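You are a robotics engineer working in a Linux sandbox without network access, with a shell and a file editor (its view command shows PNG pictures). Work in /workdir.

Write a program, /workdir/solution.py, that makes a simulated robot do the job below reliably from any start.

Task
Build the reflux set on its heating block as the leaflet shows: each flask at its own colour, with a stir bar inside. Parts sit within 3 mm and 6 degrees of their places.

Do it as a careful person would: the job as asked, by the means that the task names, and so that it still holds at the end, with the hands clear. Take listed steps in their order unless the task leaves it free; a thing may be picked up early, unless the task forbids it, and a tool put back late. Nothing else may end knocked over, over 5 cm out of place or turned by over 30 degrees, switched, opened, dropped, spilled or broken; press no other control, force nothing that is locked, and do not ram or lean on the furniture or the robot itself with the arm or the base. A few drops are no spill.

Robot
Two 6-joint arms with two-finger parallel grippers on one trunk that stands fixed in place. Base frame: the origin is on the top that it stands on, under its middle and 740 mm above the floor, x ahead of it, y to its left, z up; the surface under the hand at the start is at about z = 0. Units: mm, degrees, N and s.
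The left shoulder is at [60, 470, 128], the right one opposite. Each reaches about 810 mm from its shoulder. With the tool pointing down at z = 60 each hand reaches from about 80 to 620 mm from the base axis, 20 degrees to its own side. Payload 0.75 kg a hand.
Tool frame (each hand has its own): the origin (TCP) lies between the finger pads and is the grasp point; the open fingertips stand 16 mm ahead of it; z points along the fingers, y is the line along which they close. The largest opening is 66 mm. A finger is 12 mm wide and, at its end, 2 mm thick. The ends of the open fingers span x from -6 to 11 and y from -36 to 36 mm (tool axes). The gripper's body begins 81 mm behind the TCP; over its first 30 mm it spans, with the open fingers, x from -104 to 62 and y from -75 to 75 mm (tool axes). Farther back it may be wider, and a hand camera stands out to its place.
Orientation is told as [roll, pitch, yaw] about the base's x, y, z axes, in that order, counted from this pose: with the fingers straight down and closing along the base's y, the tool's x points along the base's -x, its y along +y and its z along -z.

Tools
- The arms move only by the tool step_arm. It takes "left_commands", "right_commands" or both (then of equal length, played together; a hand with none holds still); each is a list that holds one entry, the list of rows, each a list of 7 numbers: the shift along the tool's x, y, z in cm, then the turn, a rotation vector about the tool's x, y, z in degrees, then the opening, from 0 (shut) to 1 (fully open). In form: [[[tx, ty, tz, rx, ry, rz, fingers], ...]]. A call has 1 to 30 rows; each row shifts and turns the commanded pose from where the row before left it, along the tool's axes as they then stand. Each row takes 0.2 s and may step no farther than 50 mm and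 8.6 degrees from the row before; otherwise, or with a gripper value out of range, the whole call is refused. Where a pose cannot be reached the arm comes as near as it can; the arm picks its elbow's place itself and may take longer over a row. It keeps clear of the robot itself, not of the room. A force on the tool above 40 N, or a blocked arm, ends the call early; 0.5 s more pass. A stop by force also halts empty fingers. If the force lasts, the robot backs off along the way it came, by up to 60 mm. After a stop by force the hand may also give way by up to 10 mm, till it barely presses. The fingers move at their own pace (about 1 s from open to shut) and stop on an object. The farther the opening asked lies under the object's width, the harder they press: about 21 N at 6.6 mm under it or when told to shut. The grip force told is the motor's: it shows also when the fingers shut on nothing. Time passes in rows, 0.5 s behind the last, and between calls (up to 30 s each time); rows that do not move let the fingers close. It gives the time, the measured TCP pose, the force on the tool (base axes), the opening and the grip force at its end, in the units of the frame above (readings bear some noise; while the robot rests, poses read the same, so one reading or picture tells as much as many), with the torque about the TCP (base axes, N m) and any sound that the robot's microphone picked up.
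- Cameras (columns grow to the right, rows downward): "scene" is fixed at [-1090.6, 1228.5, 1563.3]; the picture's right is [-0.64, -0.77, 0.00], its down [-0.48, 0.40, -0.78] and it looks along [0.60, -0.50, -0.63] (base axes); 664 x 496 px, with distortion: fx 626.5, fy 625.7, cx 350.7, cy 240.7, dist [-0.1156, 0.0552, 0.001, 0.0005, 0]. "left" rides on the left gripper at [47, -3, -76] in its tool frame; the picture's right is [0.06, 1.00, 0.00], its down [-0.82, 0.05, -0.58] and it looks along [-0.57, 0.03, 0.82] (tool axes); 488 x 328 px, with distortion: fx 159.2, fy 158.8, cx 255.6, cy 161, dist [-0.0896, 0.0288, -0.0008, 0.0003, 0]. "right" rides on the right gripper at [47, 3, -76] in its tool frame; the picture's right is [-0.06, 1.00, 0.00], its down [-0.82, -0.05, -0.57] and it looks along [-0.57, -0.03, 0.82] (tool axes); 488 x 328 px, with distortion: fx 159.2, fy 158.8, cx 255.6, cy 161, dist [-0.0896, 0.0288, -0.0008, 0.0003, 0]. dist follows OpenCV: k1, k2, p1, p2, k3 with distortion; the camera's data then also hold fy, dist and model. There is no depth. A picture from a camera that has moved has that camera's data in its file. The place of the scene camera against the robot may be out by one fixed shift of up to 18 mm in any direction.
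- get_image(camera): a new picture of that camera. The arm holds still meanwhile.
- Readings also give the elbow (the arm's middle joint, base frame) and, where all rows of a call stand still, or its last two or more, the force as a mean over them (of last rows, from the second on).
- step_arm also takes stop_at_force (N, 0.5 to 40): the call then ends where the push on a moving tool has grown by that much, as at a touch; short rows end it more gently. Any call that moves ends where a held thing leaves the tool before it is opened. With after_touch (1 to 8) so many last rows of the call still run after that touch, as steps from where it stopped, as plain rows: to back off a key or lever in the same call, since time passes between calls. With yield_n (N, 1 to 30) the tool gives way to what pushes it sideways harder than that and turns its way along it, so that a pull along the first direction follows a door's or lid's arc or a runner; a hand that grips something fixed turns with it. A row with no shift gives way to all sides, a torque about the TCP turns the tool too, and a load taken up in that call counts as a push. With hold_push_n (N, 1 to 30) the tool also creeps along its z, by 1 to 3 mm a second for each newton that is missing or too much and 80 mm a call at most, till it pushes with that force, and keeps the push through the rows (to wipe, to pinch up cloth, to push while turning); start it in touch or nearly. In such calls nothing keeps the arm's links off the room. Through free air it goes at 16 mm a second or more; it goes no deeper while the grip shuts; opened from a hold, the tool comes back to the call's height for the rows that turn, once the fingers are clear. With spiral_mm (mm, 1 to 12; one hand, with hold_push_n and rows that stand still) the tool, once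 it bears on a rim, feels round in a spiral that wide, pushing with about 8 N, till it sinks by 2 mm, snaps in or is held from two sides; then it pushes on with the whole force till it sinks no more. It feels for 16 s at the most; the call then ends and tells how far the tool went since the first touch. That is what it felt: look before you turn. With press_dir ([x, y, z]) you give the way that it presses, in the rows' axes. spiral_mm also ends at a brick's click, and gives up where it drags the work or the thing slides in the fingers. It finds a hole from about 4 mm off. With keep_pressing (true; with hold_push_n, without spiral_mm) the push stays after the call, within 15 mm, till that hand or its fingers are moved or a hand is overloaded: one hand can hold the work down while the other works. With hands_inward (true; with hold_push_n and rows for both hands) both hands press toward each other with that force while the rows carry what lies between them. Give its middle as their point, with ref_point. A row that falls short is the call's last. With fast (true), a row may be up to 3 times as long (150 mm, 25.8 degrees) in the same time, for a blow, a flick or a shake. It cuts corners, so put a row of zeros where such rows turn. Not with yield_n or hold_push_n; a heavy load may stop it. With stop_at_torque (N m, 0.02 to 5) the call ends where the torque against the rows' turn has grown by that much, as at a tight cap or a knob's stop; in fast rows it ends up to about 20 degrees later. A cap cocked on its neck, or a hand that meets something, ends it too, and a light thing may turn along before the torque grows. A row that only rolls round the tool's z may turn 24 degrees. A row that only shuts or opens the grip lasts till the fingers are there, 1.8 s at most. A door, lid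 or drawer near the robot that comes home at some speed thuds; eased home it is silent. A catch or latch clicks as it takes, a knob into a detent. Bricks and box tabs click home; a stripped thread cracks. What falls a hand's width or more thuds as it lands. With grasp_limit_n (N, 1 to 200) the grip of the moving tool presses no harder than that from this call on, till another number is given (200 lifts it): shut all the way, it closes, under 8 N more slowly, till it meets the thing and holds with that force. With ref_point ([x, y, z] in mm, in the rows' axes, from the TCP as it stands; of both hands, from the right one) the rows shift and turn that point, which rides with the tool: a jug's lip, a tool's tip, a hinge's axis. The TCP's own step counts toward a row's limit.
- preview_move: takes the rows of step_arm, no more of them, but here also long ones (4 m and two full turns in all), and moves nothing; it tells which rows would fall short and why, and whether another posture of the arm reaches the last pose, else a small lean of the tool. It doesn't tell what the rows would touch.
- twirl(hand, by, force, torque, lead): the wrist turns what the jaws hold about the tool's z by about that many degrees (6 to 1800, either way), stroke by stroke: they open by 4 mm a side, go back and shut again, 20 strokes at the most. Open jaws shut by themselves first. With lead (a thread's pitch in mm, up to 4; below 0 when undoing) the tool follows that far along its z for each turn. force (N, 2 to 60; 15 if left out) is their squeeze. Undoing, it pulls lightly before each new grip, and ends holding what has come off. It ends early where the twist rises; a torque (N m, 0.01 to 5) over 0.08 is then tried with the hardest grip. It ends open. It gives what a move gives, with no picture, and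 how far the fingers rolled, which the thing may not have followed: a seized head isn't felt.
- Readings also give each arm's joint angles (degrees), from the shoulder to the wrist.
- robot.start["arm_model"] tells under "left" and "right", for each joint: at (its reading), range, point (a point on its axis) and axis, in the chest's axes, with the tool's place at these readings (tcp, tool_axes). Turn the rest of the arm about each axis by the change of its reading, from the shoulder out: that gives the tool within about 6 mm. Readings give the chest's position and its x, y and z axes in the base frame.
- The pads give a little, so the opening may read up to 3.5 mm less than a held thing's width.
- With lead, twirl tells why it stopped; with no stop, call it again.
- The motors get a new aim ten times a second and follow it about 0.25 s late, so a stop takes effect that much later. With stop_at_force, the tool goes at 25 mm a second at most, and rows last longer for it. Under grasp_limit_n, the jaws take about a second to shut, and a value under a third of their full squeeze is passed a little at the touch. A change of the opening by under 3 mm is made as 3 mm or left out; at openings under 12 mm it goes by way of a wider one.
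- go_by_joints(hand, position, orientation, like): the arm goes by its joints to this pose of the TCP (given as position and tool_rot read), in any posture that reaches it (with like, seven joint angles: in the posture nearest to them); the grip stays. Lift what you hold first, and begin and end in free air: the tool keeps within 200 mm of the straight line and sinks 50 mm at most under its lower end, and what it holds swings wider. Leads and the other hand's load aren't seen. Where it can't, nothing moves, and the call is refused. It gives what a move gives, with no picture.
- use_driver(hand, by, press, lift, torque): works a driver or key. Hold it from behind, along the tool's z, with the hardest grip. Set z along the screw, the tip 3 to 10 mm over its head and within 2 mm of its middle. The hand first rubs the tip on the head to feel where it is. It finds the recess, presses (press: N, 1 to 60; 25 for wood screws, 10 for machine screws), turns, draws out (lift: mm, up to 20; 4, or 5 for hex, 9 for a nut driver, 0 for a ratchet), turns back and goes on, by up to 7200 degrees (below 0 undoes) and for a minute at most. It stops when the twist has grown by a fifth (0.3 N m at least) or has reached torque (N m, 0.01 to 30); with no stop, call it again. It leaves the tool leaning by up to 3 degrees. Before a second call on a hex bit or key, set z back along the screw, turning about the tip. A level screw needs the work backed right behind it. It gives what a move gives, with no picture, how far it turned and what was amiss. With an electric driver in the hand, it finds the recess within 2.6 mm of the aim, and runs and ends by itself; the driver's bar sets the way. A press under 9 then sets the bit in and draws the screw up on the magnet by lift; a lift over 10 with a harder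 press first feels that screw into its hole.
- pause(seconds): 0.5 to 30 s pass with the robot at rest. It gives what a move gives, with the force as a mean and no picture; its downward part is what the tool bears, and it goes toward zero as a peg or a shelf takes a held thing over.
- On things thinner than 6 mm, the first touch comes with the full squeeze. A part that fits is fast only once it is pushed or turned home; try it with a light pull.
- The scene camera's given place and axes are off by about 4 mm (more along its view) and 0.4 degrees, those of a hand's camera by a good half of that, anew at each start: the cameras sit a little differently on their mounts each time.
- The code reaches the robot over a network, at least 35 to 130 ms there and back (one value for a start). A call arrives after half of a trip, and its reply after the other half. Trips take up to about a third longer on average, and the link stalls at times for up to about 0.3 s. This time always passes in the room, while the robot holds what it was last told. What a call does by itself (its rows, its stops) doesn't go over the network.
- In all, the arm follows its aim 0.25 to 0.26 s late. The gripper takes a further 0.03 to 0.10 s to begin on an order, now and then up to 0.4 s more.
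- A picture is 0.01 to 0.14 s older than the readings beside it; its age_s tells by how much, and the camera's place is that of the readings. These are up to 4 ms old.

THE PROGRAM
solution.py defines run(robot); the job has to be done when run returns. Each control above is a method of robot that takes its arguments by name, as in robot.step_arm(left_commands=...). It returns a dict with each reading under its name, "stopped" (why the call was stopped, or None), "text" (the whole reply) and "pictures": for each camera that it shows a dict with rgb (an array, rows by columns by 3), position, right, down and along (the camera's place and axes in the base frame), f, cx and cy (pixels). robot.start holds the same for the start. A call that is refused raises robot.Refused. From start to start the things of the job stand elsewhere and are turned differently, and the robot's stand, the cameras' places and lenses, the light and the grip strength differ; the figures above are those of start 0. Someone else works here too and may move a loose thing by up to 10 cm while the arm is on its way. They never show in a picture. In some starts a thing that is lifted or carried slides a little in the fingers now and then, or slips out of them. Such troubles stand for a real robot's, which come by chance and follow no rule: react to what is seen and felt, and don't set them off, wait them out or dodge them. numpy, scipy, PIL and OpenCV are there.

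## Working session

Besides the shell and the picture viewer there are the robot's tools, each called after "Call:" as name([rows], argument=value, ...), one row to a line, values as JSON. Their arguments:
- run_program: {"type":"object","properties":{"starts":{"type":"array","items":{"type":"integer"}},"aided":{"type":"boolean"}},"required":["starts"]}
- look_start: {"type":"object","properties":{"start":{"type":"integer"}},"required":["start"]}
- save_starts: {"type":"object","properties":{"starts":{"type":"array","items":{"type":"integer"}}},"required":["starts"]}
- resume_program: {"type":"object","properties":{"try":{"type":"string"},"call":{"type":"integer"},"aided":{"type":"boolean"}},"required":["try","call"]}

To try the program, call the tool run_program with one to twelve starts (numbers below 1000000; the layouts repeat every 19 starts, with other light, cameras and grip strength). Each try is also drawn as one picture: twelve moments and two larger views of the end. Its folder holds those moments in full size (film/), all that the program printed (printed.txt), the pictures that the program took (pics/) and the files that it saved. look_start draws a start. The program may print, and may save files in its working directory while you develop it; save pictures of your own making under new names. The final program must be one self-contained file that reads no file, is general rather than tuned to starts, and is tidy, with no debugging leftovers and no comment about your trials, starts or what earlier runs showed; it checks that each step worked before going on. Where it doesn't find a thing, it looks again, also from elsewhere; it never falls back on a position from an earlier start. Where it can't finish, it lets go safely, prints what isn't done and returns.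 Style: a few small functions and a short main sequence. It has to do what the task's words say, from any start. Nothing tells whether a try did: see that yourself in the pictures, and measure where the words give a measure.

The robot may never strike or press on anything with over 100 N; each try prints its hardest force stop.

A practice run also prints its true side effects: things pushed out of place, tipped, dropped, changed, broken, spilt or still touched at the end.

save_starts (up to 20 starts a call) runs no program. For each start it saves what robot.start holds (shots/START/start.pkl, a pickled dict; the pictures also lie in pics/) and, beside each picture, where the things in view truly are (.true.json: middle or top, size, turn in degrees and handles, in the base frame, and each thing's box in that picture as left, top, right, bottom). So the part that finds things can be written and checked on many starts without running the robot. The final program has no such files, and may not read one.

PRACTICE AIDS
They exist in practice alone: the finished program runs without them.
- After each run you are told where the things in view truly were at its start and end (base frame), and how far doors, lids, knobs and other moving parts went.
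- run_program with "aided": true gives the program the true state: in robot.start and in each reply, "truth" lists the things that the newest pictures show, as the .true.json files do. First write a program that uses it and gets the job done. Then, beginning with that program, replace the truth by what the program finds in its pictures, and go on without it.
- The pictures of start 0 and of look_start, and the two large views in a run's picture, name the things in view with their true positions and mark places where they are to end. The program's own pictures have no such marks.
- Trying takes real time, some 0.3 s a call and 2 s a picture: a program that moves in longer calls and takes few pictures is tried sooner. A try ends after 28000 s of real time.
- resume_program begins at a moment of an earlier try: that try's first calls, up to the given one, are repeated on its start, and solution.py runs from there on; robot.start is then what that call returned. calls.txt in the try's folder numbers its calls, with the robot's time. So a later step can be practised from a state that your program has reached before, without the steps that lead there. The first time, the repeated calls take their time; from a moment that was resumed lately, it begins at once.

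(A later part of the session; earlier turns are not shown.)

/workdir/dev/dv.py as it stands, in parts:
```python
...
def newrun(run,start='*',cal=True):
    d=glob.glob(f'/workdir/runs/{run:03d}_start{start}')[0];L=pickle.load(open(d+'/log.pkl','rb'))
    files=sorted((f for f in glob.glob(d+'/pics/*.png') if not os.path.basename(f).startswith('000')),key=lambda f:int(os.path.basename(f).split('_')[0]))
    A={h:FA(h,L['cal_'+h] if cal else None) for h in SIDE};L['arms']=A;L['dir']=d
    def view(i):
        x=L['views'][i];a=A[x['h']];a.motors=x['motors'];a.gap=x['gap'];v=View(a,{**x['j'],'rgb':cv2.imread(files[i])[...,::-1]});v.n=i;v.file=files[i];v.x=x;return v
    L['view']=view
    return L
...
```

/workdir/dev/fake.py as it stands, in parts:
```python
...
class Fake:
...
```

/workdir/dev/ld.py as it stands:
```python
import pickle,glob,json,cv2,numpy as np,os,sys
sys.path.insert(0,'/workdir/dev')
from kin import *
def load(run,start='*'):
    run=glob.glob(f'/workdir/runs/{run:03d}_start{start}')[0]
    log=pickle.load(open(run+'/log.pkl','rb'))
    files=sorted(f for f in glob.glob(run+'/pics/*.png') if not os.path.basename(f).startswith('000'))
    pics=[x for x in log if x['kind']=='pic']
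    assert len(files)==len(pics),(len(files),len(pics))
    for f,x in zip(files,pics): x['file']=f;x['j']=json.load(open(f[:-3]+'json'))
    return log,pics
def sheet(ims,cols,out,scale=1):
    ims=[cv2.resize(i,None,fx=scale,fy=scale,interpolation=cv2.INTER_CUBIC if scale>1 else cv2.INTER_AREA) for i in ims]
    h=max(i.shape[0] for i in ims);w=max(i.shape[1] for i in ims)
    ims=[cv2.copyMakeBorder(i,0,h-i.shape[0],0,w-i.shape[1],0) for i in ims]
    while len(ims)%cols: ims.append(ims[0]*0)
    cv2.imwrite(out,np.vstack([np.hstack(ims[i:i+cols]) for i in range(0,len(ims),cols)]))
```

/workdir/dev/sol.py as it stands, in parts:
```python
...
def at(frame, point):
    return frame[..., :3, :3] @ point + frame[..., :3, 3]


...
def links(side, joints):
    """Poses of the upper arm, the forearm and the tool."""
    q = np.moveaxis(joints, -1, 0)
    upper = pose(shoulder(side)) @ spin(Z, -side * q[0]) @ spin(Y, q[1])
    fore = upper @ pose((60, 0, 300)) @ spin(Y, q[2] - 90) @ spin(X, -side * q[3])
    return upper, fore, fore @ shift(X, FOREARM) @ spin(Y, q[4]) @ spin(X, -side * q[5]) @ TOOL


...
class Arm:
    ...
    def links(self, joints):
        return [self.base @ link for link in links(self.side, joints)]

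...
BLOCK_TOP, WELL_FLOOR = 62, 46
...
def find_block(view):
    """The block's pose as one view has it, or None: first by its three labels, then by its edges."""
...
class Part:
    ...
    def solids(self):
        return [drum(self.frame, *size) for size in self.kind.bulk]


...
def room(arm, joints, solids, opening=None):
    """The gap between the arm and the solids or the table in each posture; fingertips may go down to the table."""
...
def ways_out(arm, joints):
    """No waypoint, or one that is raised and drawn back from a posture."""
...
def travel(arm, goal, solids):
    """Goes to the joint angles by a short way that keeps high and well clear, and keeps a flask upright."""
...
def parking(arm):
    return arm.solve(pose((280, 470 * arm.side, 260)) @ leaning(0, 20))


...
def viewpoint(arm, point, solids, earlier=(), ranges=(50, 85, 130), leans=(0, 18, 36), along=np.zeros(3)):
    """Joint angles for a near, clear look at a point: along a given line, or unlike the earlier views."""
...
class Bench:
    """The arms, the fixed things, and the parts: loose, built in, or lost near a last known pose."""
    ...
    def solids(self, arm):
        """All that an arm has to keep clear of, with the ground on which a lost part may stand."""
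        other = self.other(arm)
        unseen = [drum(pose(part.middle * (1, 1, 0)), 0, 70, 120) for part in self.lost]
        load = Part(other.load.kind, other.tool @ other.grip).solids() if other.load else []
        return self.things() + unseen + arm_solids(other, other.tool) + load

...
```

```bash
cd /workdir; cat src/g_job.py src/h_hands.py src/i_moves.py src/j_main.py
```

```text
# ---------------------------------------------------------------- what is known of the table

UNSEEN = ROBOT + [box(np.eye(4), (-150, -600, 0), (700, 600, 140)), box(np.eye(4), (480, -600, 0), (700, 600, 280))]
PATCHES = (300, 70), (450, 70), (450, 250), (430, 430), (280, 450), (300, 260), (160, 330), (10, 270), (30, 140), (160, 130)
COUNTS = {**dict.fromkeys(FLASKS.values(), 1), THERMOMETER: 1, CONDENSER: 3, TUBE: 3, BAR: 3}


class Bench:
    """The arms, the fixed things, and the parts: loose, built in, or lost near a last known pose."""

    def __init__(self, robot):
        self.arms = [Arm(robot, "left", 1), Arm(robot, "right", -1)]
        self.block, self.fixtures, self.sockets, self.surveys = None, UNSEEN, [], 0
        self.loose, self.built, self.lost = [], [], []

    def other(self, arm):
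        return self.arms[arm is self.arms[0]]

    def missing(self, kind):
        return COUNTS[kind] - sum(part.kind is kind for part in self.loose + self.built)

    def lose(self, part):
        self.loose = [other for other in self.loose if other is not part]
        self.lost.append(part)

    def things(self, without=None):
        return self.fixtures + [solid for part in self.loose + self.built if part is not without for solid in part.solids()]

    def solids(self, arm):
        """All that an arm has to keep clear of, with the ground on which a lost part may stand."""
        other = self.other(arm)
        unseen = [drum(pose(part.middle * (1, 1, 0)), 0, 70, 120) for part in self.lost]
        load = Part(other.load.kind, other.tool @ other.grip).solids() if other.load else []
        return self.things() + unseen + arm_solids(other, other.tool) + load

    def park(self, arm):
        if effort(arm.joints, parking(arm)) > 5:
            travel(arm, parking(arm), self.solids(arm))

    def go(self, arm, joints):
        self.park(self.other(arm))
        travel(arm, joints, self.solids(arm))

    def peer(self, arm, point, count=1, earlier=(), **options):
        """Views of a point, from directions unlike one another and unlike those of the earlier views."""
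        self.park(self.other(arm))
        views = []
        for _ in range(count):
            self.go(arm, viewpoint(arm, point, self.solids(arm), [*earlier, *views], **options))
            views.append(arm.look())
        return views


def sight_block(bench, arm):
    """Views of the block from many sides, with its pose in each."""
    views = []
    for x, y in product((270, 170, 370), (50, -70, 170)):
        views += bench.peer(arm, np.array([x, y, BLOCK_TOP]), ranges=(160, 200), leans=(0, 15))
        frame = find_block(views[-1])
        if frame is not None:
            break
    else:
        raise Failed("the block was not found")
    sightings = [(views[-1], frame)]
    for k in range(16):
        point = at(frame, (0, (-40, 30)[k % 2], BLOCK_TOP))
        views += bench.peer(arm, point, earlier=views, ranges=(120, 150, 190), leans=(-20, 0, 20, 35, 50))
        seen = find_block(views[-1])
        if seen is not None:
            sightings.append((views[-1], seen))
        if len(sightings) == 9:
            return sightings
    raise Failed(f"the {arm.name} camera does not see the block well")


def survey(bench, arm):
    """Views of the arm's half of the table and of where parts were lost on it; each survey stands a little elsewhere."""
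    aside, views = at(spin(Z, 70 * bench.surveys), 25 * X) * (bench.surveys > 1), []
    bench.surveys += 1
    lost = [(part.middle * (1, 1, 0), 4) for part in bench.lost if part.middle[1] * arm.side > -100]
    for point, count in lost + [((x, y * arm.side, 0), 2) for x, y in PATCHES]:
        with suppress(Failed):
            views += bench.peer(arm, aside + point + 20 * Z, count, ranges=(170, 210, 250), leans=(0, 15, 30))
    return views


def take_stock(bench, views):
    """Forgets the loose parts that the views do not show in their places, and finds those that are missing."""
    for part in list(bench.loose):
        others = bench.things(without=part)
        near = best_views(views, part.middle, others)
        if len(near) > 2 and fit(part.kind, part.frame, near, stance_slack(part.frame), others)[1] < part.kind.sure / 2:
            print("  gone", part.kind.name, part.middle)  #D
            bench.loose.remove(part)
    known = len(bench.loose)  #D
    for kind in filter(bench.missing, COUNTS):
        bench.loose += search(kind, bench.missing(kind), views, bench.things(), bench.sockets)
    for part in bench.loose[known:]: print("  loose", part.kind.name, part.middle, "%.0f %.2f" % (tilt_of(part.frame), part.share))  #D


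def restock(bench):
    """Searches the table, twice if need be, for parts that are missing."""
    for _ in range(2):
        if any(map(bench.missing, COUNTS)):
            take_stock(bench, [view for arm in bench.arms for view in survey(bench, arm)])
    bench.lost = []


def explore(bench):
    """Calibrates the arms on the block and finds everything else on the table."""
    sightings, views = [], []
    for arm in bench.arms:
        sightings += sight_block(bench, arm)
        views += survey(bench, arm)
    bench.block = calibrate(bench.arms, sightings)
    views += [view for view, _ in sightings]
    for view in views:
        view.correct()
    try:
        bench.fixtures, bench.sockets, bench.loose = find_fixtures(views, bench.block)
    except Failed:
        views += [view for arm in bench.arms for view in survey(bench, arm)]
        bench.fixtures, bench.sockets, bench.loose = find_fixtures(views, bench.block)
    take_stock(bench, views)
    restock(bench)


# ---------------------------------------------------------------- choosing a grasp

HEADINGS = np.arange(0, 360, 10)
DETOUR, NEVER = 20, 99  # the costs of having to set a part aside and take it anew, and of what cannot be done
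Grasp = namedtuple("Grasp", "cost hold opening tool frame", defaults=[None] * 4)


def awkwardness(arm, tools, moves, solids, opening):
    """A cost for each tool pose, from how tight it is there and after each (rise, step back)."""
    joints = arm.solve(np.array([shift(Z, rise) @ tools @ shift(Z, -back) for rise, back in moves]))
    costs = strain(joints).max(0)
    gaps = room(arm, joints[:, costs < NEVER], solids, opening).min(0)
    costs[costs < NEVER] += ((12 - gaps).clip(0) / 4) ** 2 + NEVER * (gaps < 1)
    return costs


def placings(arm, grip, width, frame, solids):
    """Tool poses that bring a part, held so, to a pose, and their costs."""
    tools = frame @ spin(Z, HEADINGS) @ inv(grip)
    return tools, awkwardness(arm, tools, ((0, 0), (0, 20), (0, APPROACH), (20, 0), (45, 0)), solids, width + 14)


def takings(part, hold):
    """Tool poses that take a hold of a part, the part's pose for each, and costs for slant and for a shallow bite."""
    tilt, (x, y, _) = tilt_of(part.frame), part.frame[:3, 2]
    frames = pose(part.frame[:3, 3]) @ spin(Z, np.degrees(np.arctan2(y, x))) @ spin(Y, tilt)
    frames = frames @ spin(Z, HEADINGS if slant_of(part.frame) < 60 else np.arange(-36, 37, 12))
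    if part.kind is BAR and tilt > 60:
        frames = np.concatenate([frames, frames @ pose(BAR.length * Z, 180 * Y)])
    tools = frames @ hold.tool
    tips = carry(tools, np.array([(x, y * (hold.width / 2 + 4), 16) for x in (-5, 8) for y in (1, -1)]))
    back = (-tips[..., 2].min(1)).clip(0) / (-tools[:, 2, 2]).clip(0.1)
    costs = 1.5 * (hold.bite + back - 12.5).clip(0) ** 2 + NEVER * (hold.bite + back > 17) + 10 * np.abs(tools[:, 2, 1])
    hand = hand_balls(hold.width)
    pinched = (distance(part.solids(), carry(tools, hand[:, :3])) - hand[:, 3]).min(1) < -1.5
    return tools @ shift(Z, -back), frames, costs + NEVER * pinched


def best_grasp(bench, arm, part, seat):
    """The best way to take a part, if possible so that it can be brought straight to its seat."""
    best, others = Grasp(NEVER), bench.things(without=part)
    for hold in part.kind.holds:
        tools, frames, costs = takings(part, hold)
        joints = arm.solve(tools)
        costs += hold.cost + effort(arm.joints, joints) / 200
        hopeful = costs + strain(joints) < best.cost
        if not hopeful.any():
            continue
        tools, frames, costs, joints = tools[hopeful], frames[hopeful], costs[hopeful], joints[hopeful]
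        places, placing = placings(arm, inv(hold.tool), hold.width, seat.frame, others)
        costs += (placing + effort(joints[:, None], arm.solve(places)) / 150).min(1).clip(0, DETOUR)
        for spare, extra in ((26, 0), (14, 0.5), (8, 2)):
            moves = (0, 0), (0, 20), (0, APPROACH), (15, 0), (35, 0)
            total = costs + extra + awkwardness(arm, tools, moves, others, hold.width + spare)
            k = total.argmin()
            if total[k] < best.cost:
                best = Grasp(total[k], hold, hold.width + spare, tools[k], frames[k])
    return best


# ---------------------------------------------------------------- picking

def measure(bench, part, views):
    """Finds a loose part anew in close views, near the place where it was."""
    kind, stance, others = part.kind, part.stance, bench.things(without=part)
    frame, share = fit(kind, part.frame, views, stance_slack(part.frame), others)
    print(f"   measure {share:.2f} moved {Part(kind, frame).middle - part.middle}")  #D
    if share < 1.3 * stance.sure:
        again = lock_on(kind, stance, at(part.frame, stance.z * Z), views, others, 16)
        frame, share = max((frame, share), again, key=lambda pair: pair[1])
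        print(f"   again {share:.2f} moved {Part(kind, frame).middle - part.middle}")  #D
    if share < stance.sure:
        bench.lose(part)
        raise Failed(f"the {kind.name} is no longer where it was")
    part.frame = frame


def reach_for(bench, arm, part, seat):
    """Looks at a part closely and brings the open fingers round it. Gives the grasp."""
    kind, others = part.kind, bench.things(without=part)
    arm.opening = OPEN
    sight = {"leans": (35, 50), "ranges": (80, 110, 150)} if slant_of(part.frame) < 30 else {"leans": (-15, 5, 25)}
    views = bench.peer(arm, part.middle, 2, **sight)
    measure(bench, part, views)
    grasp = best_grasp(bench, arm, part, seat)
    if grasp.cost >= NEVER:
        raise Failed(f"the {kind.name} cannot be gripped")
    print(f"   grasp {grasp.cost:.1f} w {grasp.hold.width}/{grasp.opening} lean {180 - tilt_of(grasp.hold.tool):.0f} {grasp.tool[:3, 2]} view {len(LOG['views'])}")  #D
    arm.fingers(grasp.opening)
    bench.go(arm, arm.solve(grasp.tool @ shift(Z, -APPROACH)))
    arm.slide(grasp.tool @ shift(Z, -24))
    last, slack = arm.look(), stance_slack(grasp.frame)
    print(f"   last {fit(kind, grasp.frame, [last], slack, others)[1]:.2f}", end="")  #D
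    if fit(kind, grasp.frame, [last], slack, others)[1] < kind.sure / 2:
        raise Failed(f"the {kind.name} is not in front of the fingers")
    part.frame = fit(kind, grasp.frame, views + [last], slack, others)[0]
    tool = part.frame @ inv(grasp.frame) @ grasp.tool
    beyond = 1 if kind is BAR else 0  # a stir bar is only safe in fingertips that have come right down to the table
    arm.close_in(tool, grasp.hold.bite * Z, tool[:3, 2], (14, 6, -beyond))
    if (inv(tool) @ arm.tool)[2, 3] < -0.7:
        arm.close_in(tool, grasp.hold.bite * Z, tool[:3, 2], (-0.3,))
    return grasp._replace(tool=tool)


def check_hold(arm):
    if arm.gap < SHUT:
        raise Failed(f"the {arm.load.kind.name} has left the fingers")


def measure_grip(arm, views):
    """Finds how the load sits in the fingers, also after it has slid or swung. Gives the share of its edges found.

    The views are placed in the tool's frame; a single one tells little of the load's depth.
    """
    kind, pads, axis = arm.load.kind, shift(Z, arm.hold.bite), arm.grip[:3, 2]
    fingers = [box(shift(Y, side * (arm.gap / 2 + 6)), (-6, -6, -60), (11, 6, 16)) for side in (1, -1)]
    loose, tight = (3, 0.5, 3, 0.3, 5, 0.3), (1, 0.3, 1, 0.2, 2, 0.2)
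    slides = combinations(np.arange(-kind.length // 3, 11, 2), range(-8, 9, 2)).T @ [axis, np.cross(axis, Y)]
    grip, share = fit(kind, arm.grip, views, loose if len(views) > 1 else tight, fingers, pads)
    print(f"   grip{len(views)} {share:.2f} {grip[:3, 3] - arm.grip[:3, 3]} {turn_of(grip @ inv(arm.grip))[1]:.1f}", end="")  #D
    for widest, count in ((24, 3), (108, 12)) if len(views) > 1 and kind is not BAR else ((24, 3),):
        if share < 0.6:
            swung = pads @ spin(Y, np.arange(-widest, widest + 1, 6)) @ inv(pads) @ arm.grip
            other, found = best_fit(kind, likeliest(kind, swung, slides, views, 1.6)[:count], views, loose, fingers, pads)
            print(f" slid {found:.2f} {other[:3, 3] - arm.grip[:3, 3]} {turn_of(other @ inv(arm.grip))[1]:.1f}", end="")  #D
            if found > max(0.45, share + 0.15) and (len(views) > 1 or norm((other - grip) @ inv(grip) @ pads[:, 3]) > 7):
                grip, share = other, found
                print(" TAKEN", end="")  #D
    print()  #D
    arm.grip = grip
    return share


def pick(bench, arm, part, seat):
    """Grips a part and lifts it, farther if it slides down in the fingers."""
    grasp = reach_for(bench, arm, part, seat)
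    with suppress(Failed):
        arm.fingers(0)
    arm.hold, error = grasp.hold, inv(arm.tool) @ grasp.tool
    print(f" err {error[:3, 3]} {turn_of(error)} gap {arm.gap}")  #D
    if not -4.5 < arm.gap - arm.hold.width < 3:
        arm.fingers(grasp.opening)
        raise Failed(f"the fingers did not get hold of the {part.kind.name}")
    bench.loose.remove(part)
    arm.load, arm.grip = part, pose(error[:3, 3] * (1, 0, 1), turn_of(error) * Y) @ inv(grasp.tool) @ part.frame
    for _ in range(3):
        arm.slide(shift(Z, 35) @ arm.tool, 10)
        check_hold(arm)
        if part.kind is not BAR:
            measure_grip(arm, [arm.look().from_hand()])
        if (arm.tool @ arm.grip - part.frame)[2, 3] > 27:
            break


# ---------------------------------------------------------------- placing

HOVER = 30


class Seat:
    """A place in the set: what belongs there, the part that bears it, its foot's point in that part, and its depth."""

    def __init__(self, kind, host, point, depth):
        self.kind, self.host, self.point, self.depth = kind, host, point, depth

    @property
    def frame(self):
        return pose(at(self.host.frame, self.point))


def upright_at(arm, point):
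    """The tool pose that stands the load's foot on a point, with the hand on the side where it is now.

    A stir bar leans a little away from the hand, so that it falls flat in the flask.
    """
    lean = 10 * (arm.load.kind is BAR) * unit(np.cross(Z, arm.tool[:3, 2]))
    return pose(point, lean) @ pose(turn=turn_of(arm.tool @ arm.grip) * Z) @ inv(arm.grip)


def hover(bench, arm, seat):
    """Brings the load over its seat, looking at that from both sides on the way. Gives the views."""
    tools, costs = placings(arm, arm.grip, arm.hold.width, seat.frame, bench.things())
    joints = arm.solve(shift(Z, seat.depth + HOVER) @ tools)
    costs += effort(arm.joints, joints) / 150
    if costs.min() >= NEVER:
        raise Failed(f"the {seat.kind.name} cannot be brought to its place")
    best = costs.argmin()
    free = (room(arm, joints, bench.things()) > 8) & (strain(joints) < 2) & (effort(joints, joints[best]) < 45)
    sides = [[k % len(free) for k in range(best + 4 * side, best, -side) if free[k % len(free)]] for side in (1, -1)]
    print(f"   place {costs.min():.1f} {tools[best][:3, 2]} {joints[best].round()} view {len(LOG['views'])}")  #D
    views = []
    for k in sorted((side[0] for side in sides if side), key=lambda k: effort(arm.joints, joints[k])) + [best]:
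        bench.go(arm, joints[k])
        views.append(arm.look())
    return views


def side_view(bench, arm, seat):
    """The other hand's view of the load and its seat, along the line on which the fingers close, if it can get there."""
    helper, seated = bench.other(arm), upright_at(arm, at(seat.frame, 0 * Z))
    solids = bench.solids(helper) + arm_solids(arm, seated) + arm_solids(arm, seated @ shift(Z, -APPROACH))
    try:
        joints = viewpoint(helper, at(seat.frame, (seat.depth + 15) * Z), solids, leans=(35, 50, 65), along=arm.tool[:3, 1])
        travel(helper, joints, solids)
    except Failed:
        print("   no side view")  #D
        return []
    return [helper.look()]


def take_aim(bench, arm, seat, views):
    """Measures the seat in the hand's own views, and the load against it with both cameras. Gives the seat's point."""
    host, sides = seat.host, side_view(bench, arm, seat)
    views.append(arm.look())
    check_hold(arm)
    others = bench.things(without=host)[len(bench.fixtures):] + Part(seat.kind, arm.tool @ arm.grip).solids()
    frame = fit(host.kind, host.frame, views, (1.5, 1.5, 0.5, 0.2, 0.2, 0.2), others)[0]
    print(f"   host {LOG['share']:.2f} moved {at(frame, seat.point) - at(host.frame, seat.point)}", end="")  #D
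    in_hand = [views[-1].from_hand()]
    for side in sides:
        seen = fit(host.kind, frame, [side], (2, 2, 2, 0.1, 0.1, 0.1), others)[0]
        print(f" side {LOG['share']:.2f} off {at(seen, seat.point) - at(frame, seat.point)} from {inv(arm.tool)[:3, :3] @ (side.camera[:3, 3] - at(frame, seat.point))}", end="")  #D
        in_hand.append(side.moved(inv(arm.tool) @ frame @ inv(seen)))
    print()  #D
    if measure_grip(arm, in_hand) < 0.7 * seat.kind.sure and sides:
        raise Failed(f"it is not clear how the {seat.kind.name} sits in the fingers")
    return at(frame, seat.point)


def insert(bench, arm, seat):
    """Lowers the load into its seat. If it stops on the rim or meets nothing, looks again and tries a little aside."""
    kind, views, planned = seat.kind, hover(bench, arm, seat), arm.grip
    for forward, sideways in ((0, 0), (0, 0), (1.3, 0), (-1.3, 0), (0, 1.2), (0, -1.2), (2.6, 0), (-2.6, 0)):
        target = take_aim(bench, arm, seat, views)
        if norm((arm.grip - planned) @ (0, 0, 60, 1)) + norm((arm.grip - planned)[:3, 3]) > 14:
            views, planned = hover(bench, arm, seat), arm.grip
            continue
        ahead = unit(np.cross(arm.tool[:3, 1], Z))
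        tool = upright_at(arm, target + forward * ahead + sideways * np.cross(Z, ahead))
        arm.slide(shift(Z, seat.depth + 14) @ tool)
        arm.close_in(shift(Z, seat.depth) @ tool, arm.grip[:3, 3], -Z, (10, 6.5, 3.5))
        height = (arm.tool - tool)[2, 3]
        arm.lower(height + (0 if kind is BAR else 8), 8 if kind in FLASKS.values() else 5)
        print(f"   left {(arm.tool - tool) @ arm.grip[:, 3]}")  #D
        arm.look()  #D
        if -6 < (arm.tool - tool)[2, 3] < max(seat.depth / 3, 2):
            return
        arm.slide(shift(Z, seat.depth + 22) @ tool)
    raise Failed(f"the {kind.name} does not go into its place")


def let_go(bench, arm):
    """Opens the fingers and draws them clear. Gives the part, with the pose in which it was left."""
    part, arm.load = arm.load, None
    part.frame = arm.tool @ arm.grip
    arm.fingers(arm.hold.width + 14)
    back_off(arm, bench.solids(arm) + ([] if part.kind is BAR else part.solids()))
    return part


def free_spot(bench, arm, seat):
    """A tool pose that lays the load, as flat as the hand allows, on a free spot that is handy for its seat."""
    kind, best, things = arm.load.kind, (3 * NEVER, None), bench.things()
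    spots = combinations(range(100, 481, 30), range(-400, 431, 30), [15]).T
    spots = spots[np.argsort(norm(spots - at(arm.tool, 0 * Z), axis=1) / 12 - distance(things, spots).clip(0, 110))]
    touches = [kind.touching(abs(kind.stances[0].tilt + slant)) for slant in (0, -10, 12, -20, 24, -35)]
    for tried, (touch, spot, heading) in enumerate(product(touches, spots[:24:3], range(0, 360, 45))):
        place = pose(spot * (1, 1, 0), heading * Z)
        tools, costs = placings(arm, arm.grip, arm.hold.width, place @ touch, things)
        costs += 10 * np.abs(tools[:, 2, 1]) + effort(arm.joints, arm.solve(tools)) / 150
        if costs.min() < min(NEVER, best[0]):
            onward = min(best_grasp(bench, other, Part(kind, place @ touches[0]), seat).cost for other in bench.arms)
            best = min(best, (costs.min() + onward, tools[costs.argmin()]), key=lambda pair: pair[0])
        if best[0] < 6 + tried / 3:
            break
    if best[1] is None:
        raise Failed(f"there is no free spot for the {kind.name}")
    return best[1]


def set_aside(bench, arm, seat):
    tool = free_spot(bench, arm, seat)
    print(f"   aside {Part(seat.kind, tool @ arm.grip).middle} {tool[:3, 2]}")  #D
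    bench.go(arm, arm.solve(shift(Z, 40) @ tool))
    arm.slide(shift(Z, 10) @ tool)
    arm.lower(16, 3)
    bench.loose.append(let_go(bench, arm))


# ---------------------------------------------------------------- checking

def shows_bar(bench, arm, flask):
    """Whether a stir bar shows as a dark spot on a flask's floor, seen down the neck from above or a little aslant."""
    rings = carry(spin(Z, np.arange(0, 360, 15)), np.array([(8.8, 0, 68), *((r, 0, 48) for r in (0, 1.5, 3, 4.2))]))
    for aside in ((0, 0), (17, 0), (0, 17), (-17, 0), (0, -17), (14, -14), (14, 14), (-14, 14), (-14, -14)):
        view, = bench.peer(arm, at(flask.frame, (*aside, 68)), leans=(-11.3,), ranges=(50, 75))
        frame, share = fit(flask.kind, flask.frame, [view], (2, 2, 0.3, 0.1, 0.1, 0.1))
        level = view.sample(view.project(carry(frame, rings)))[0].mean(2)
        print(f"   shade {level[:, 1:].min() / np.median(level[:, 0]):.2f} share {share:.2f}")  #D
        if share > flask.kind.sure and level[:, 1:].min() < 0.4 * np.median(level[:, 0]):
            return True
    return False


def inspect_bar(bench, arm, seat, part):
    """A stir bar counts as built in if it is seen in the flask, else as lost."""
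    if shows_bar(bench, arm, seat.host):
        part.frame = seat.host.frame
        bench.built.append(part)
    else:
        print(f"No stir bar is seen in the {seat.host.kind.name} yet.")
        bench.lose(part)


def inspect(bench, arm, seat, part):
    """A part counts as built in if views from several sides show it in its seat, else as loose or as lost."""
    kind, others = part.kind, bench.things()
    left, part.frame = part.frame, seat.frame
    bench.loose.append(part)
    views = [arm.look()]
    for _ in range(3):
        views += bench.peer(arm, at(seat.frame, (kind.length - 25) * Z), 2, views, leans=(20, 35, 50))
        frame, share = best_fit(kind, (seat.frame, left), views[-3:], (3, 3, 3, 3, 3, 0.1), others)
        if share >= kind.sure:
            break
    error = (frame - seat.frame)[:3, 3]
    print(f"   inspect {share:.2f} foot {error} tilt {tilt_of(frame):.1f}")  #D
    if share < kind.sure or frame[2, 3] - seat.frame[2, 3] > seat.depth + 5:
        part.frame = left
        bench.lose(part)
        raise Failed(f"the {kind.name} is not seen in its place")
    part.frame = frame
    if abs(error[2]) > 3 or norm(error) > 6 or tilt_of(frame) > 6:
        raise Failed(f"the {kind.name} does not sit right")
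    bench.loose.remove(part)
    bench.built.append(part)


# ---------------------------------------------------------------- the job

def free_hands(bench, seat):
    """Leaves both hands empty and in free air."""
    for arm in bench.arms:
        if arm.load and arm.gap < SHUT:
            bench.lose(let_go(bench, arm))
        back_off(arm, bench.things())
    for arm in bench.arms:
        if arm.load:
            set_aside(bench, arm, seat)


def choose(bench, seat):
    """The arm and the part that are handiest for a seat; what has been tried counts against a pair."""
    def cost(choice):
        arm, part = choice
        far = norm(part.middle - shoulder(arm.side))
        return best_grasp(bench, arm, part, seat).cost + 8 * part.tries.count(arm) + far / 1000

    if bench.lost or not any(part.kind is seat.kind for part in bench.loose):
        restock(bench)
    choices = [(arm, part) for arm in bench.arms for part in bench.loose if part.kind is seat.kind]
    if not choices:
        raise Failed(f"no {seat.kind.name} was found")
    arm, part = min(choices, key=cost)
    part.tries.append(arm)
    print(f"{arm.robot.t:.0f} {part.kind.name} {arm.name} {part.middle} view {len(LOG['views'])} call {arm.robot.n}")  #D
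    return arm, part


def bring(bench, seat):
    """Takes a part of the seat's kind and puts it in, or lays it down better. Gives it once it is let go there."""
    arm, part = choose(bench, seat)
    pick(bench, arm, part, seat)
    part.tries.clear()
    if placings(arm, arm.grip, arm.hold.width, seat.frame, bench.things())[1].min() > DETOUR:
        return set_aside(bench, arm, seat)
    try:
        insert(bench, arm, seat)
    except Failed:
        arm.fingers(0)
        if arm.gap > SHUT or norm(at(arm.tool, arm.grip[:3, 3]) - at(seat.frame, 0 * Z)) > 100:
            raise
    let_go(bench, arm)
    arm.opening = OPEN
    (inspect_bar if seat.kind is BAR else inspect)(bench, arm, seat, part)
    return part


def install(bench, seat):
    for _ in range(9):
        try:
            free_hands(bench, seat)
            part = bring(bench, seat)
            if part:
                return part
        except Failed as trouble:
            print(f"Trying again, since {trouble}.")
    free_hands(bench, seat)
    raise Failed(f"a {seat.kind.name} could not be built in")


def add_bars(bench, flasks):
    """Lets a stir bar into each flask. One in which it is not seen only gets a bar that is left after the others."""
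    def fill(hosts):
        return [host for host in hosts if install(bench, Seat(BAR, host, 65 * Z, 3)) not in bench.built]

    doubtful = fill(flasks)
    try:
        fill(fill(doubtful))
    except Failed:
        print("The stir bar that went down the neck cannot be fetched from anywhere else; it may lie hidden in the flask.")


def build(bench):
    block = Part(BLOCK, bench.block)
    flasks = [install(bench, Seat(FLASKS[colour], block, (0, y, WELL_FLOOR), 16)) for colour, y in WELLS.items()]
    add_bars(bench, flasks)
    install(bench, Seat(THERMOMETER, block, (0, PROBE_HOLE, 37), 25))
    condensers = [install(bench, Seat(CONDENSER, host, 48 * Z, 20)) for host in flasks]
    for host in condensers:
        install(bench, Seat(TUBE, host, 101 * Z, 19))


def wind_up(bench):
    """Sets down what a hand still holds, takes the hands away and says what is not done."""
    for arm in bench.arms:
        with suppress(Failed, arm.robot.Refused):
            if arm.load:
                arm.lower(300, 5)
                let_go(bench, arm)
            bench.park(arm)
    left = Counter(COUNTS) - Counter(part.kind for part in bench.built)
    names = ", ".join(f"{count} x {kind.name}" for kind, count in left.items())
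    print(f"Not built in: {names}." if left else "The reflux set is built.")


def run(robot):
    bench = Bench(robot)
    LOG["bench"] = bench  #D
    try:
        explore(bench)
        build(bench)
    except (Failed, robot.Refused) as trouble:
        print(f"Stopped, since {trouble}.")
    wind_up(bench)
```

```bash
cd /workdir; cp versions/v1.py solution.py; cat dev/x4.py dev/x7.py dev/x6.py dev/after.sh dev/stub.py dev/tb.py dev/fake.py dev/dv.py dev/rec.py; cat build.sh final.sh; ls runs | tail -15
```

```text
from rec import *
import contextlib
def run(robot):
    robot=Rec(robot);t=time.time()
    try:
        with open('out.txt','w') as f, contextlib.redirect_stdout(f): sol.run(robot)
    finally:
        save();print(*[l for l in open('out.txt') if l.startswith(('Try','No s','Stop','Not','The','!!'))],'END t',robot.t,'real %.0f'%(time.time()-t))
"practice only: injected faults, chosen by where the robot's left hand starts"
from rec import *
import contextlib,os
from sol import *
def run(robot):
    robot=Rec(robot);t=time.time();mode=int(os.getcwd()[-3:])%4;done=[]
    shows,hover_,aim_=sol.shows_bar,sol.hover,sol.take_aim
    if mode==0:   # the first flask's bar is never seen
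        sol.shows_bar=lambda b,a,f: shows(b,a,f) and f.kind is not FLASKS['red']
    def drop(kinds):
        def hover(b,a,s):
            if s.kind in kinds and s.kind not in done:
                done.append(s.kind);a.fingers(a.hold.width+10);a.fingers(0);print('!! dropped',s.kind.name)
            return hover_(b,a,s)
        sol.hover=hover
    if mode==1: drop([BAR,THERMOMETER])
    if mode==2: drop([TUBE,THERMOMETER])
    if mode==3: drop([CONDENSER,BAR])
    try:
        with open('out.txt','w') as f, contextlib.redirect_stdout(f): sol.run(robot)
    finally:
        save();print('mode',mode,*[l for l in open('out.txt') if l.startswith(('Try','No s','Stop','Not','The','!!'))],'END t',robot.t,'real %.0f'%(time.time()-t))
"resume helper: rebuild the bench of an earlier aided run at one of its views"
from rec import *
from sol import *
KINDS={k.name:k for k in [*FLASKS.values(),BAR,THERMOMETER,CONDENSER,TUBE]}
def rebuild(robot,folder,view):
    L=pickle.load(open(f'/workdir/runs/{folder}/log.pkl','rb'));x=L['views'][view]
    a,b=robot.get_image(camera='left'),robot.get_image(camera='right');r=robot.pause(seconds=0.5)
    robot.start={**r,'pictures':{**a['pictures'],**b['pictures']}}
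    robot.go_by_joints=lambda **k: r
    bench=Bench(robot);LOG['bench']=bench
    for arm in bench.arms:
        arm.adopt(L['cal_'+arm.name]);m=[m for m in L['moves'] if m[0]==arm.name and m[1]<=x['t']][-1];arm.aim,arm.sag=m[3],m[5]
        arm.opening=round(arm.gap)
        if x['load'] and x['h']==arm.name:
            k=KINDS[x['load']];arm.load,arm.grip,arm.opening=Part(k,np.eye(4)),x['grip'],0;arm.hold=min(k.holds,key=lambda h:norm(inv(h.tool)-x['grip']))
    bench.block,bench.fixtures=L['block'],L['fixtures'];bench.surveys=2
    bench.loose=[Part(KINDS[n],f) for n,f in L['loose']];bench.built=[Part(KINDS[n],f) for n,f in L['built']]
    return bench
def run(robot):
    robot=Rec(robot);t=time.time()
    try:
        if robot.pause(seconds=0.5)['t']>700:
            bench=rebuild(robot,'025_start308',138);arm=bench.arms[1];part=arm.load
            seat=Seat(THERMOMETER, Part(BLOCK,bench.block), (0, PROBE_HOLE, 37), 25)
            try: insert(bench,arm,seat);let_go(bench,arm);inspect(bench,arm,seat,part)
            except Failed as e: print('FAILED',e);install(bench,seat)
        else:
            bench=rebuild(robot,'025_start311',123);host=[p for p in bench.built if p.kind is FLASKS['blue']][0]
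            print(shows_bar(bench,bench.arms[0],host))
            print(shows_bar(bench,bench.arms[0],[p for p in bench.built if p.kind is FLASKS['green']][0]))
        wind_up(bench)
    finally:
        save();print('END t',robot.t,'real %.0f'%(time.time()-t))
#!/bin/sh
# after an aided run N: restore logs and summarise
cd /workdir; for d in runs/$(printf %03d $1)_start*; do [ -f $d/out.txt ] && cp $d/out.txt $d/printed.txt; done
cd dev; python3 fin.py $1 | tr '\n' ';' | sed 's/max tilt/T/g;s/rim misses/M/g'; echo; python3 moved.py $1; python3 bars.py $1 | grep -v '(9., 5..0), (9., 5..0), (9., 5..0)'; grep -c TAKEN ../runs/$(printf %03d $1)_start*/printed.txt | sed 's/.*start//;s/.printed.txt//' | tr '\n' ' '
import sys
sys.path.insert(0,'/workdir/dev')
from x4 import run
"bench from cache with a kinematic fake"
from fake import *
import time,os,json
np.set_printoptions(precision=2,suppress=True,linewidth=190)
KINDS={k.name:k for k in [*FLASKS.values(),BAR,THERMOMETER,CONDENSER,TUBE]}
def bench(s):
    b=Bench(Fake());b.block,b.fixtures,b.sockets,P=pickle.load(open(f'/workdir/dev/bench/bench{s}.pk','rb'))
    b.fixtures=ROBOT+[box(b.block,*c) for c in BLOCK_BULK]+b.fixtures[-7:];b.loose=[Part(KINDS[n],f) for n,f in P]
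    for a in b.arms: a.bias*=0;a.motors=a.aim=parking(a);b.arms[0].robot.T[a.name]=a.tool
    return b
STEPS=[(FLASKS[c],WELLS[c],46) for c in('green','blue','red')]+[(BAR,y,111) for y in(-68,0,68)]+[(THERMOMETER,-120,37)]+[(k,y,z) for k,z in((CONDENSER,94),(TUBE,195)) for y in(68,0,-68)]
"kinematic stand-in for planning tests"
from sol import *
import sol,pickle
class Fake:
    class Refused(Exception): pass
    def __init__(s): s.start=pickle.load(open('/workdir/shots/3/start.pkl','rb'));s.T={};s.t=0;s.g={'left':66,'right':66}
    def reply(s):
        r={'text':'','stopped':None,'t':s.t}
        for h,T in s.T.items(): r[h+'_position']=T[:3,3];r[h+'_tool_rot']=Rotation.from_matrix((T@DOWN)[:3,:3]).as_euler('xyz',degrees=True);r[h+'_finger_gap']=s.g[h]
        return r
    def go_by_joints(s,hand,position,orientation): s.T[hand]=pose(position)@DOWN;return s.reply()
    def step_arm(s,**k):
        for h in s.T:
            for r in k.get(h+'_commands',[[]])[0]:
                assert norm(r[:3])<5 and norm(r[3:6])<8.6,r
                s.T[h]=s.T[h]@pose(np.array(r[:3])*10,r[3:6]);s.t+=.2;s.g[h]=r[6]*66
        s.t+=.5;return s.reply()
    def get_image(s,camera):
        T=s.T[camera]@pose((47,0,-76),(-27.5,-27.5,87));p=dict(s.start['pictures'][camera]);p.update(position=T[:3,3],right=T[:3,0],down=T[:3,1],along=T[:3,2])
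        return {**s.reply(),'pictures':{camera:p}}
from ld import load,sheet,glob,pickle,json,os,ik,SIDE
import sol,time
from sol import *
from scipy.optimize import least_squares
np.set_printoptions(precision=2,suppress=True,linewidth=190)
class FA(Arm):
    def __init__(s,h,e=None): s.name=h;s.side=SIDE[h];s.adopt(np.zeros(17) if e is None else e);s.load=None
def newrun(run,start='*',cal=True):
    d=glob.glob(f'/workdir/runs/{run:03d}_start{start}')[0];L=pickle.load(open(d+'/log.pkl','rb'))
    files=sorted((f for f in glob.glob(d+'/pics/*.png') if not os.path.basename(f).startswith('000')),key=lambda f:int(os.path.basename(f).split('_')[0]))
    A={h:FA(h,L['cal_'+h] if cal else None) for h in SIDE};L['arms']=A;L['dir']=d
    def view(i):
        x=L['views'][i];a=A[x['h']];a.motors=x['motors'];a.gap=x['gap'];v=View(a,{**x['j'],'rgb':cv2.imread(files[i])[...,::-1]});v.n=i;v.file=files[i];v.x=x;return v
    L['view']=view
    return L
def raw(v,sc=1): 
    im=cv2.resize(cv2.imread(v.file)[::-1,::-1],None,fx=sc,fy=sc,interpolation=cv2.INTER_AREA if sc<1 else cv2.INTER_CUBIC);cv2.putText(im,str(v.n),(4,16),0,.6,(0,255,255),1);return im
def oldview(A,x):
    h=x['cam'];A[h].motors=ik(h,x['p'],x['R'],False);return View(A[h],{**x['j'],'rgb':cv2.imread(x['file'])[...,::-1]})
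def overlay(v,shape,T,sc=6,pad=12,found=True,size=None):
    P,u,n,w=match(v,shape,T,2);E=v.project(carry(T,shape.edges(carry(inv(T),v.camera[:3,3][None])[0])[0]))
    c=v.project(carry(T,np.array([shape.middle*0,shape.middle*2])));E=np.r_[E,c];E=E[(E>-999).all(1)]
    if not len(E): return np.zeros((8,8,3),np.uint8)
    lo=np.clip(E.min(0)-pad,0,[480,320]).astype(int);hi=np.clip(E.max(0)+pad,lo+8,[488,328]).astype(int)
    if size: sc=size/max(hi-lo)
    im=np.uint8(np.clip(v.rgb[lo[1]:hi[1],lo[0]:hi[0],::-1]*125,0,255));o=cv2.resize(im,None,fx=sc,fy=sc,interpolation=cv2.INTER_CUBIC)
    if len(P) and found is not None:
      for a,b,ww in zip(v.project(carry(T,P)),u,w):
        f=lambda a:tuple(((a-lo+.5)*sc*8-4).astype(int))
        cv2.circle(o,f(a),9,(0,255,0) if ww>0 else (0,0,255),-1,cv2.LINE_AA,3)
        if ww>0 and found: cv2.line(o,f(a),f(b),(0,255,255),1,cv2.LINE_AA,3)
    return o[::-1,::-1]
def layout(s):
    L=newrun(10 if s<10 else 11,190+s);L['V']=[L['view'](i) for i in range(len(L['views']))];return L
TRUTH=json.load(open('/workdir/dev/truth.json'))
def true_things(s,block=None):
    "name, pose (middle; z axis = part axis) in the calibrated frame"
    M=np.eye(4)
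    if block is not None: M=block@inv(pose((np.round((block[0,3]-8)/50)*50+8,np.round((block[1,3]-13)/50)*50+13,0)))
    out=[]
    for t in TRUTH[str(s%19)]:
        F=M@pose(t['centre'])@spin(Z,t['yaw']-90)@spin(Y,t['tilt'])
        if not any(n==t['name'] and norm(F[:3,3]-G[:3,3])<12 for n,G in out): out.append((t['name'],F))
    return out
def kind_of(n): return None if 'stand' in n or 'leaf' in n or 'block' in n else FLASKS[n.split('-')[0]] if 'flask' in n else BAR if 'bar' in n else CONDENSER if 'cond' in n else TUBE if 'tube' in n else THERMOMETER
def true_solids(s,B,cond=False):
    D=dict(true_things(s,B));S=ROBOT+[box(B,*c) for c in BLOCK_BULK]
    F=D['reflux leaflet']@spin(Z,180)@pose((-96,0,-133));S.append(box(F@pose((0,0,4),29*Y),(0,-215,-20),(150,215,300)))
    for n,l,h in(('guard tube stand',188,34),('stir bar stand',132,14),('condenser stand',177,30))[:2+cond]: S+=stand(D[n]@shift(Z,-h/2),l,h)
    return S
"dev recorder: logs views/moves for offline study"
import pickle,time,numpy as np,sol
np.set_printoptions(precision=2,suppress=True,linewidth=190)
LOG=sol.LOG
class Rec:
    def __init__(s,robot): s.r=robot;s.start=robot.start;s.Refused=robot.Refused;s.t=0;s.n=0;s.truth=robot.start.get('truth')
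    def __getattr__(s,k):
        f=getattr(s.r,k)
        def g(**kw):
            r=f(**kw);s.n+=1;s.t=r.get('t',s.t);s.last=r
            if r.get('truth'): s.truth=r['truth']
            if k!='get_image' and (r['stopped'] or 'short' in r['text'].split('truth')[0]): print('!!',s.t,r['stopped'],[l for l in r['text'].split('\n') if 'short' in l and 'truth' not in l and 'stir' not in l][:2])
            return r
        return g
_look=sol.Arm.look
def look(a):
    v=_look(a);v.n=len(LOG['views']);p=a.robot.last['pictures'][a.name]
    LOG['views'].append(dict(h=a.name,motors=a.motors,gap=a.gap,t=a.robot.t,call=a.robot.n,truth=a.robot.last.get('truth'),j={k:x for k,x in p.items() if k!='rgb'},load=a.load and a.load.kind.name,grip=a.grip))
    return v
sol.Arm.look=look
_send=sol.Arm.send
def send(a,aims,*k):
    try: _send(a,aims,*k)
    finally: LOG['moves'].append((a.name,a.robot.t,len(aims),a.aim,a.motors,a.sag.copy(),a.robot.last.get(a.name+'_wrist_force'),a.gap))
sol.Arm.send=send
_adopt=sol.Arm.adopt
def adopt(a,e): _adopt(a,e);LOG['cal_'+a.name]=e.copy()
sol.Arm.adopt=adopt
def note(*a): LOG['notes'].append(a)
def save():
    b=LOG.pop('bench',None)
    if b: LOG.update(block=b.block,fixtures=b.fixtures,built=[(p.kind.name,p.frame) for p in b.built],loose=[(p.kind.name,p.frame) for p in b.loose])
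    pickle.dump(LOG,open('log.pkl','wb'))
sol.trace=lambda *a: LOG['notes'].append((len(LOG['views']),*a))
#!/bin/sh
cd /workdir; cat src/[a-z]_*.py > dev/sol.py
#!/bin/sh
cd /workdir; cat src/[a-z]_*.py | grep -v '#D$' > dev/final.py; python3 -c "import ast;ast.parse(open('/workdir/dev/final.py').read())"; wc -l dev/final.py
025_start310
025_start311
025_start312
025_start313
025_start314
025_start315
025_start316
026_start308
027_start311
028_start320
028_start321
028_start322
028_start323
028_start325
028_start326
```

```bash
cd /workdir; cat runs/028_start325/out.txt; echo ------; cat runs/028_start323/out.txt | tail -60; cd dev; cat > t325.py <<'E'
from dv import *
L=pickle.load(open('/workdir/runs/028_start325/log.pkl','rb'))
for m in L['moves'][-16:]: print(m[0],m[1],m[2],m[3],m[4])
for v in L['views'][-8:]: print(v['h'],v['t'],v['motors'],links(SIDE[v['h']],v['motors'])[2][:3,3])
E
python3 t325.py
```

```text
Stopped, since the right arm has no clear way.
Not built in: 1 x red flask, 1 x blue flask, 1 x green flask, 1 x thermometer, 3 x condenser, 3 x guard tube, 3 x stir bar.
------
No stir bar is seen in the red flask yet.
  loose stir bar [312.01 269.57   4.03] 90 0.96
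681 stir bar left [312.01 269.57   4.03] view 161 call 424
   measure 0.92 moved [-0.14 -0.55  0.05]
   grasp 3.2 w 8/34 lean 85 [-0.04 -0.08 -1.  ] view 163
   last 1.00 err [-0.02  0.03 -0.84] [-0.21 -0.17  0.29] gap 6.8
   place 2.5 [ 0.98 -0.17 -0.09] [ 91.  19. 115. -92.  80. 134.] view 164
   host 0.50 moved [0.02 0.12 0.29] side 0.87 off [ 0.22  0.26 -0.61] from [-119.57 -170.51   61.69]
   grip2 0.57 [-0.62  0.07  0.43] 0.9 slid 0.60 [-0.47  0.06  0.14] 0.6
   left [ 0.3  -0.28  0.12  0.  ]
   shade 0.23 share 0.82
752 stir bar left [ 75.18 217.68   3.54] view 171 call 463
   measure 0.93 moved [-0.39 -0.38 -0.68]
   grasp 6.0 w 8/34 lean 85 [ 0.08 -0.04 -1.  ] view 173
   last 1.00 err [-0.03 -0.31 -1.65] [-0.14  0.18 -0.1 ] gap 6.8
   place 2.6 [-0.76 -0.64 -0.08] [  44.   38.   81.   83.   93. -120.] view 174
   host 0.53 moved [ 0.46 -0.09  0.4 ] side 0.82 off [-0.57  1.29 -0.77] from [-73.62 185.27  83.06]
   grip2 0.47 [-0.97 -0.4   0.74] -2.9 slid 0.55 [-0.88 -0.39  1.26] -6.8
   left [-0.33 -0.32 -0.49  0.  ]
   shade 0.24 share 0.91
822 stir bar left [231.99 375.61   4.25] view 181 call 503
   measure 0.97 moved [ 0.05 -0.09 -1.05]
   grasp 6.5 w 8/34 lean 95 [-0.03  0.08 -1.  ] view 183
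   last 1.00 err [ 0.95  0.06 -0.81] [-0.23  0.2  -0.01] gap 6.8
   place 2.4 [ 0.98 -0.17  0.09] [  92.   17.  131. -100.   90.  148.] view 184
   host 0.77 moved [ 0.32 -0.38 -0.15] side 0.86 off [ 0.28  0.73 -0.06] from [ -44.42 -147.32   66.33]
   grip2 0.95 [-0.05  0.16 -0.61] 2.6
   left [0.18 1.88 0.13 0.  ]
   shade 0.22 share 0.97
896 thermometer right [366.93 -87.43   7.97] view 191 call 541
   measure 0.66 moved [ 0.02 -0.15  0.15]
   grasp 1.7 w 28/54 lean 65 [ 0.2  -0.02 -0.98] view 193
   last 0.74 err [-0.8  -0.42 -0.79] [ 0.01 -0.04 -0.1 ] gap 26.6
   grip1 0.73 [-0.14 -0.39  1.43] -1.2
   place 0.3 [-0.69  0.58 -0.44] [  41.   25.   92.   63.   86. -118.] view 195
   host 0.89 moved [-0.56  0.06 -0.37] side 0.67 off [0.59 0.34 0.28] from [ -64.58 -207.02  -46.91]
   grip2 0.74 [-0.14 -0.39 -0.47] 1.3
   left [-0.5   0.9   1.09  0.  ]
   inspect 0.70 foot [-0.94  0.52  0.27] tilt 0.7
984 condenser right [ 387.21 -201.21   68.97] view 204 call 593
   measure 0.69 moved [-0.23  0.05  0.53]
   grasp 0.5 w 28/54 lean 45 [ 0.46 -0.54 -0.7 ] view 206
   last 1.00 err [-0.41 -0.18 -1.37] [-0.02 -0.3  -0.11] gap 26.8
   grip1 0.92 [ 0.05 -0.    0.2 ] 0.3
!! dropped condenser
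   place 0.3 [ 0.45  0.54 -0.71] [ 77.  29.  61. -25.  51.  36.] view 208
   host 0.51 moved [-0.29 -0.58 -0.57] side 0.60 off [-0.21 -0.11  0.44] from [-30.27 203.73 -83.04]
   grip2 0.29 [-1.03  0.36  5.1 ] -3.0 slid 0.71 [ 8.06 -0.53 36.32] -13.8 TAKEN
   place 1.1 [ 0.17  0.49 -0.85] [72. 49. 13. -1. 87.  2.] view 213
Trying again, since the right arm has no clear way.
Trying again, since there is no free spot for the condenser.
Trying again, since there is no free spot for the condenser.
Trying again, since there is no free spot for the condenser.
Trying again, since there is no free spot for the condenser.
Trying again, since there is no free spot for the condenser.
Trying again, since there is no free spot for the condenser.
Trying again, since there is no free spot for the condenser.
Trying again, since there is no free spot for the condenser.
Stopped, since there is no free spot for the condenser.
Not built in: 3 x condenser, 3 x guard tube.
left 108.3 11 [ 90.7  -49.57 137.74   7.4   77.71 -30.02] [ 90.94 -48.94 137.62   7.12  77.86 -29.68]
left 110.2 4 [ 91.02 -22.23 121.74   3.92  65.45 -14.98] [ 90.87 -22.37 122.87   3.88  65.59 -15.11]
left 114.0 13 [  79.1     1.24   97.63   13.86   87.05 -117.29] [  79.34    1.61   98.56   13.64   86.97 -116.99]
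left 115.8 3 [  72.95   -1.73   96.84    0.     82.44 -122.14] [  73.05   -0.38   97.77    0.14   82.57 -121.76]
left 120.5 17 [ 72.9  -19.83 119.03   0.8   64.29  -1.96] [ 73.11 -19.06 119.28   0.56  64.39  -2.06]
left 123.9 11 [ -0.18 -40.36 119.69  -0.04  79.65   0.12] [ -0.03 -39.77 119.57   0.01  79.8   -0.03]
right 128.5 18 [66.6  22.35 61.4   2.44 80.39 -8.86] [66.73 22.62 62.89  2.4  80.19 -8.42]
right 131.1 7 [ 52.84  38.83  38.05  18.52  93.29 -64.6 ] [ 52.89  39.39  39.12  18.23  93.37 -64.26]
right 135.5 16 [  71.67   42.46   32.21   -8.82   85.55 -154.73] [  71.38   42.91   33.56   -8.72   85.39 -154.33]
right 143.8 32 [ 84.07  37.65  38.94 -35.04  95.97  78.54] [ 83.82  39.52  39.56 -34.79  95.64  78.54]
right 145.0 1 [ 84.04  35.82  49.41 -34.89  88.39  83.64] [ 83.82  37.43  50.36 -34.67  88.19  83.67]
right 146.8 3 [ 86.3   41.09  36.47 -32.71  87.83  68.19] [ 86.01  41.1   38.52 -32.51  87.55  68.7 ]
right 149.1 5 [ 72.74  22.33  48.8  -15.53  75.37  27.24] [ 72.97  23.73  49.71 -15.96  75.19  28.13]
right 153.5 17 [ 52.87  38.2   38.91  18.52  92.91 115.24] [ 52.93  38.69  40.16  18.47  92.63 114.74]
right 156.4 8 [ 33.33   2.38  73.17  19.49 110.71  68.07] [ 33.26   3.44  73.74  19.28 110.33  68.09]
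right 159.0 8 [  0.01 -40.63 119.31  -0.13  79.64  -0.35] [ -0.19 -40.41 119.66   0.08  79.75  -0.48]
left 115.8 [  73.05   -0.38   97.77    0.14   82.57 -121.76] [163.19 129.68 190.19]
left 120.5 [ 73.11 -19.06 119.28   0.56  64.39  -2.06] [147.49 175.78 185.49]
right 128.5 [66.73 22.62 62.89  2.4  80.19 -8.42] [257.53  10.13 212.12]
right 131.1 [ 52.89  39.39  39.12  18.23  93.37 -64.26] [346.33  11.73 193.72]
right 135.5 [  71.38   42.91   33.56   -8.72   85.39 -154.33] [280.63  90.33 189.62]
right 145.0 [ 83.82  37.43  50.36 -34.67  88.19  83.67] [231.13  57.03 177.62]
right 146.8 [ 86.01  41.1   38.52 -32.51  87.55  68.7 ] [206.93  97.33 204.72]
right 153.5 [ 52.93  38.69  40.16  18.47  92.63 114.74] [344.93  11.93 195.32]
```

```bash
cd /workdir/dev; cat > t325.py <<'E'
from dv import *
from fake import Fake
L=newrun(28,325,cal=False)
n=len(L['views']);V=[L['view'](i) for i in range(n)]
R=[v for v in V if v.arm.name=='right']
for v in R: print(v.n,v.camera[:3,3],v.motors, (lambda f: None if f is None else f[:3,3])(find_block(v)))
b=Bench(Fake())
for a in b.arms: a.bias*=0;a.motors=a.aim=parking(a)
a=b.arms[1];a.motors=a.aim=R[-1].motors;a.gap=66
frame=find_block(R[0])
k=len(R)-1
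point = at(frame, (0, (-40, 30)[k % 2], BLOCK_TOP))
S=b.solids(a)
g=viewpoint(a,point,S,R,ranges=(120, 150, 190), leans=(-20, 0, 20, 35, 50))
print(g,a.links(g)[2],room(a,np.array([a.joints,g]),S))
try: travel(a,g,S)
except Failed as e: print(e)
for w in ways_out(a,g): print(w, w and room(a,np.linspace(w[0],g,9),S))
print(room(a,np.linspace(a.joints,g,20),S))
E
python3 t325.py
```

```text
32 [238.4 -51.4 273.9] [66.73 22.62 62.89  2.4  80.19 -8.42] [318.45  93.51 -10.01]
33 [378.3 -50.3 249.2] [ 52.89  39.39  39.12  18.23  93.37 -64.26] [311.24  95.55 -12.81]
34 [295.5 101.2 277.1] [  71.38   42.91   33.56   -8.72   85.39 -154.33] [316.7   95.11  -5.93]
35 [149.2  59.6 212.9] [ 83.82  37.43  50.36 -34.67  88.19  83.67] [325.55  99.37   3.23]
36 [127.1  78.6 240.3] [ 86.01  41.1   38.52 -32.51  87.55  68.7 ] [323.35  98.05   2.58]
37 [337.6  28.8 282.8] [ 52.93  38.69  40.16  18.47  92.63 114.74] [313.01  93.24 -14.07]
[ 49.92  46.46  34.65  32.72  86.19 -68.58] [[  0.41  -0.87  -0.29 360.27]
 [ -0.71  -0.5    0.5   53.89]
 [ -0.57  -0.    -0.82 174.02]
 [  0.     0.     0.     1.  ]] [38.44 16.53]
the right arm has no clear way
[] []
[38.44 31.77 20.35 10.61  2.76 -3.05 -6.72 -8.19 -7.42 -3.98  1.91  9.79  9.91  9.45  9.52 10.1  11.18 12.71 14.64 16.53]
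```

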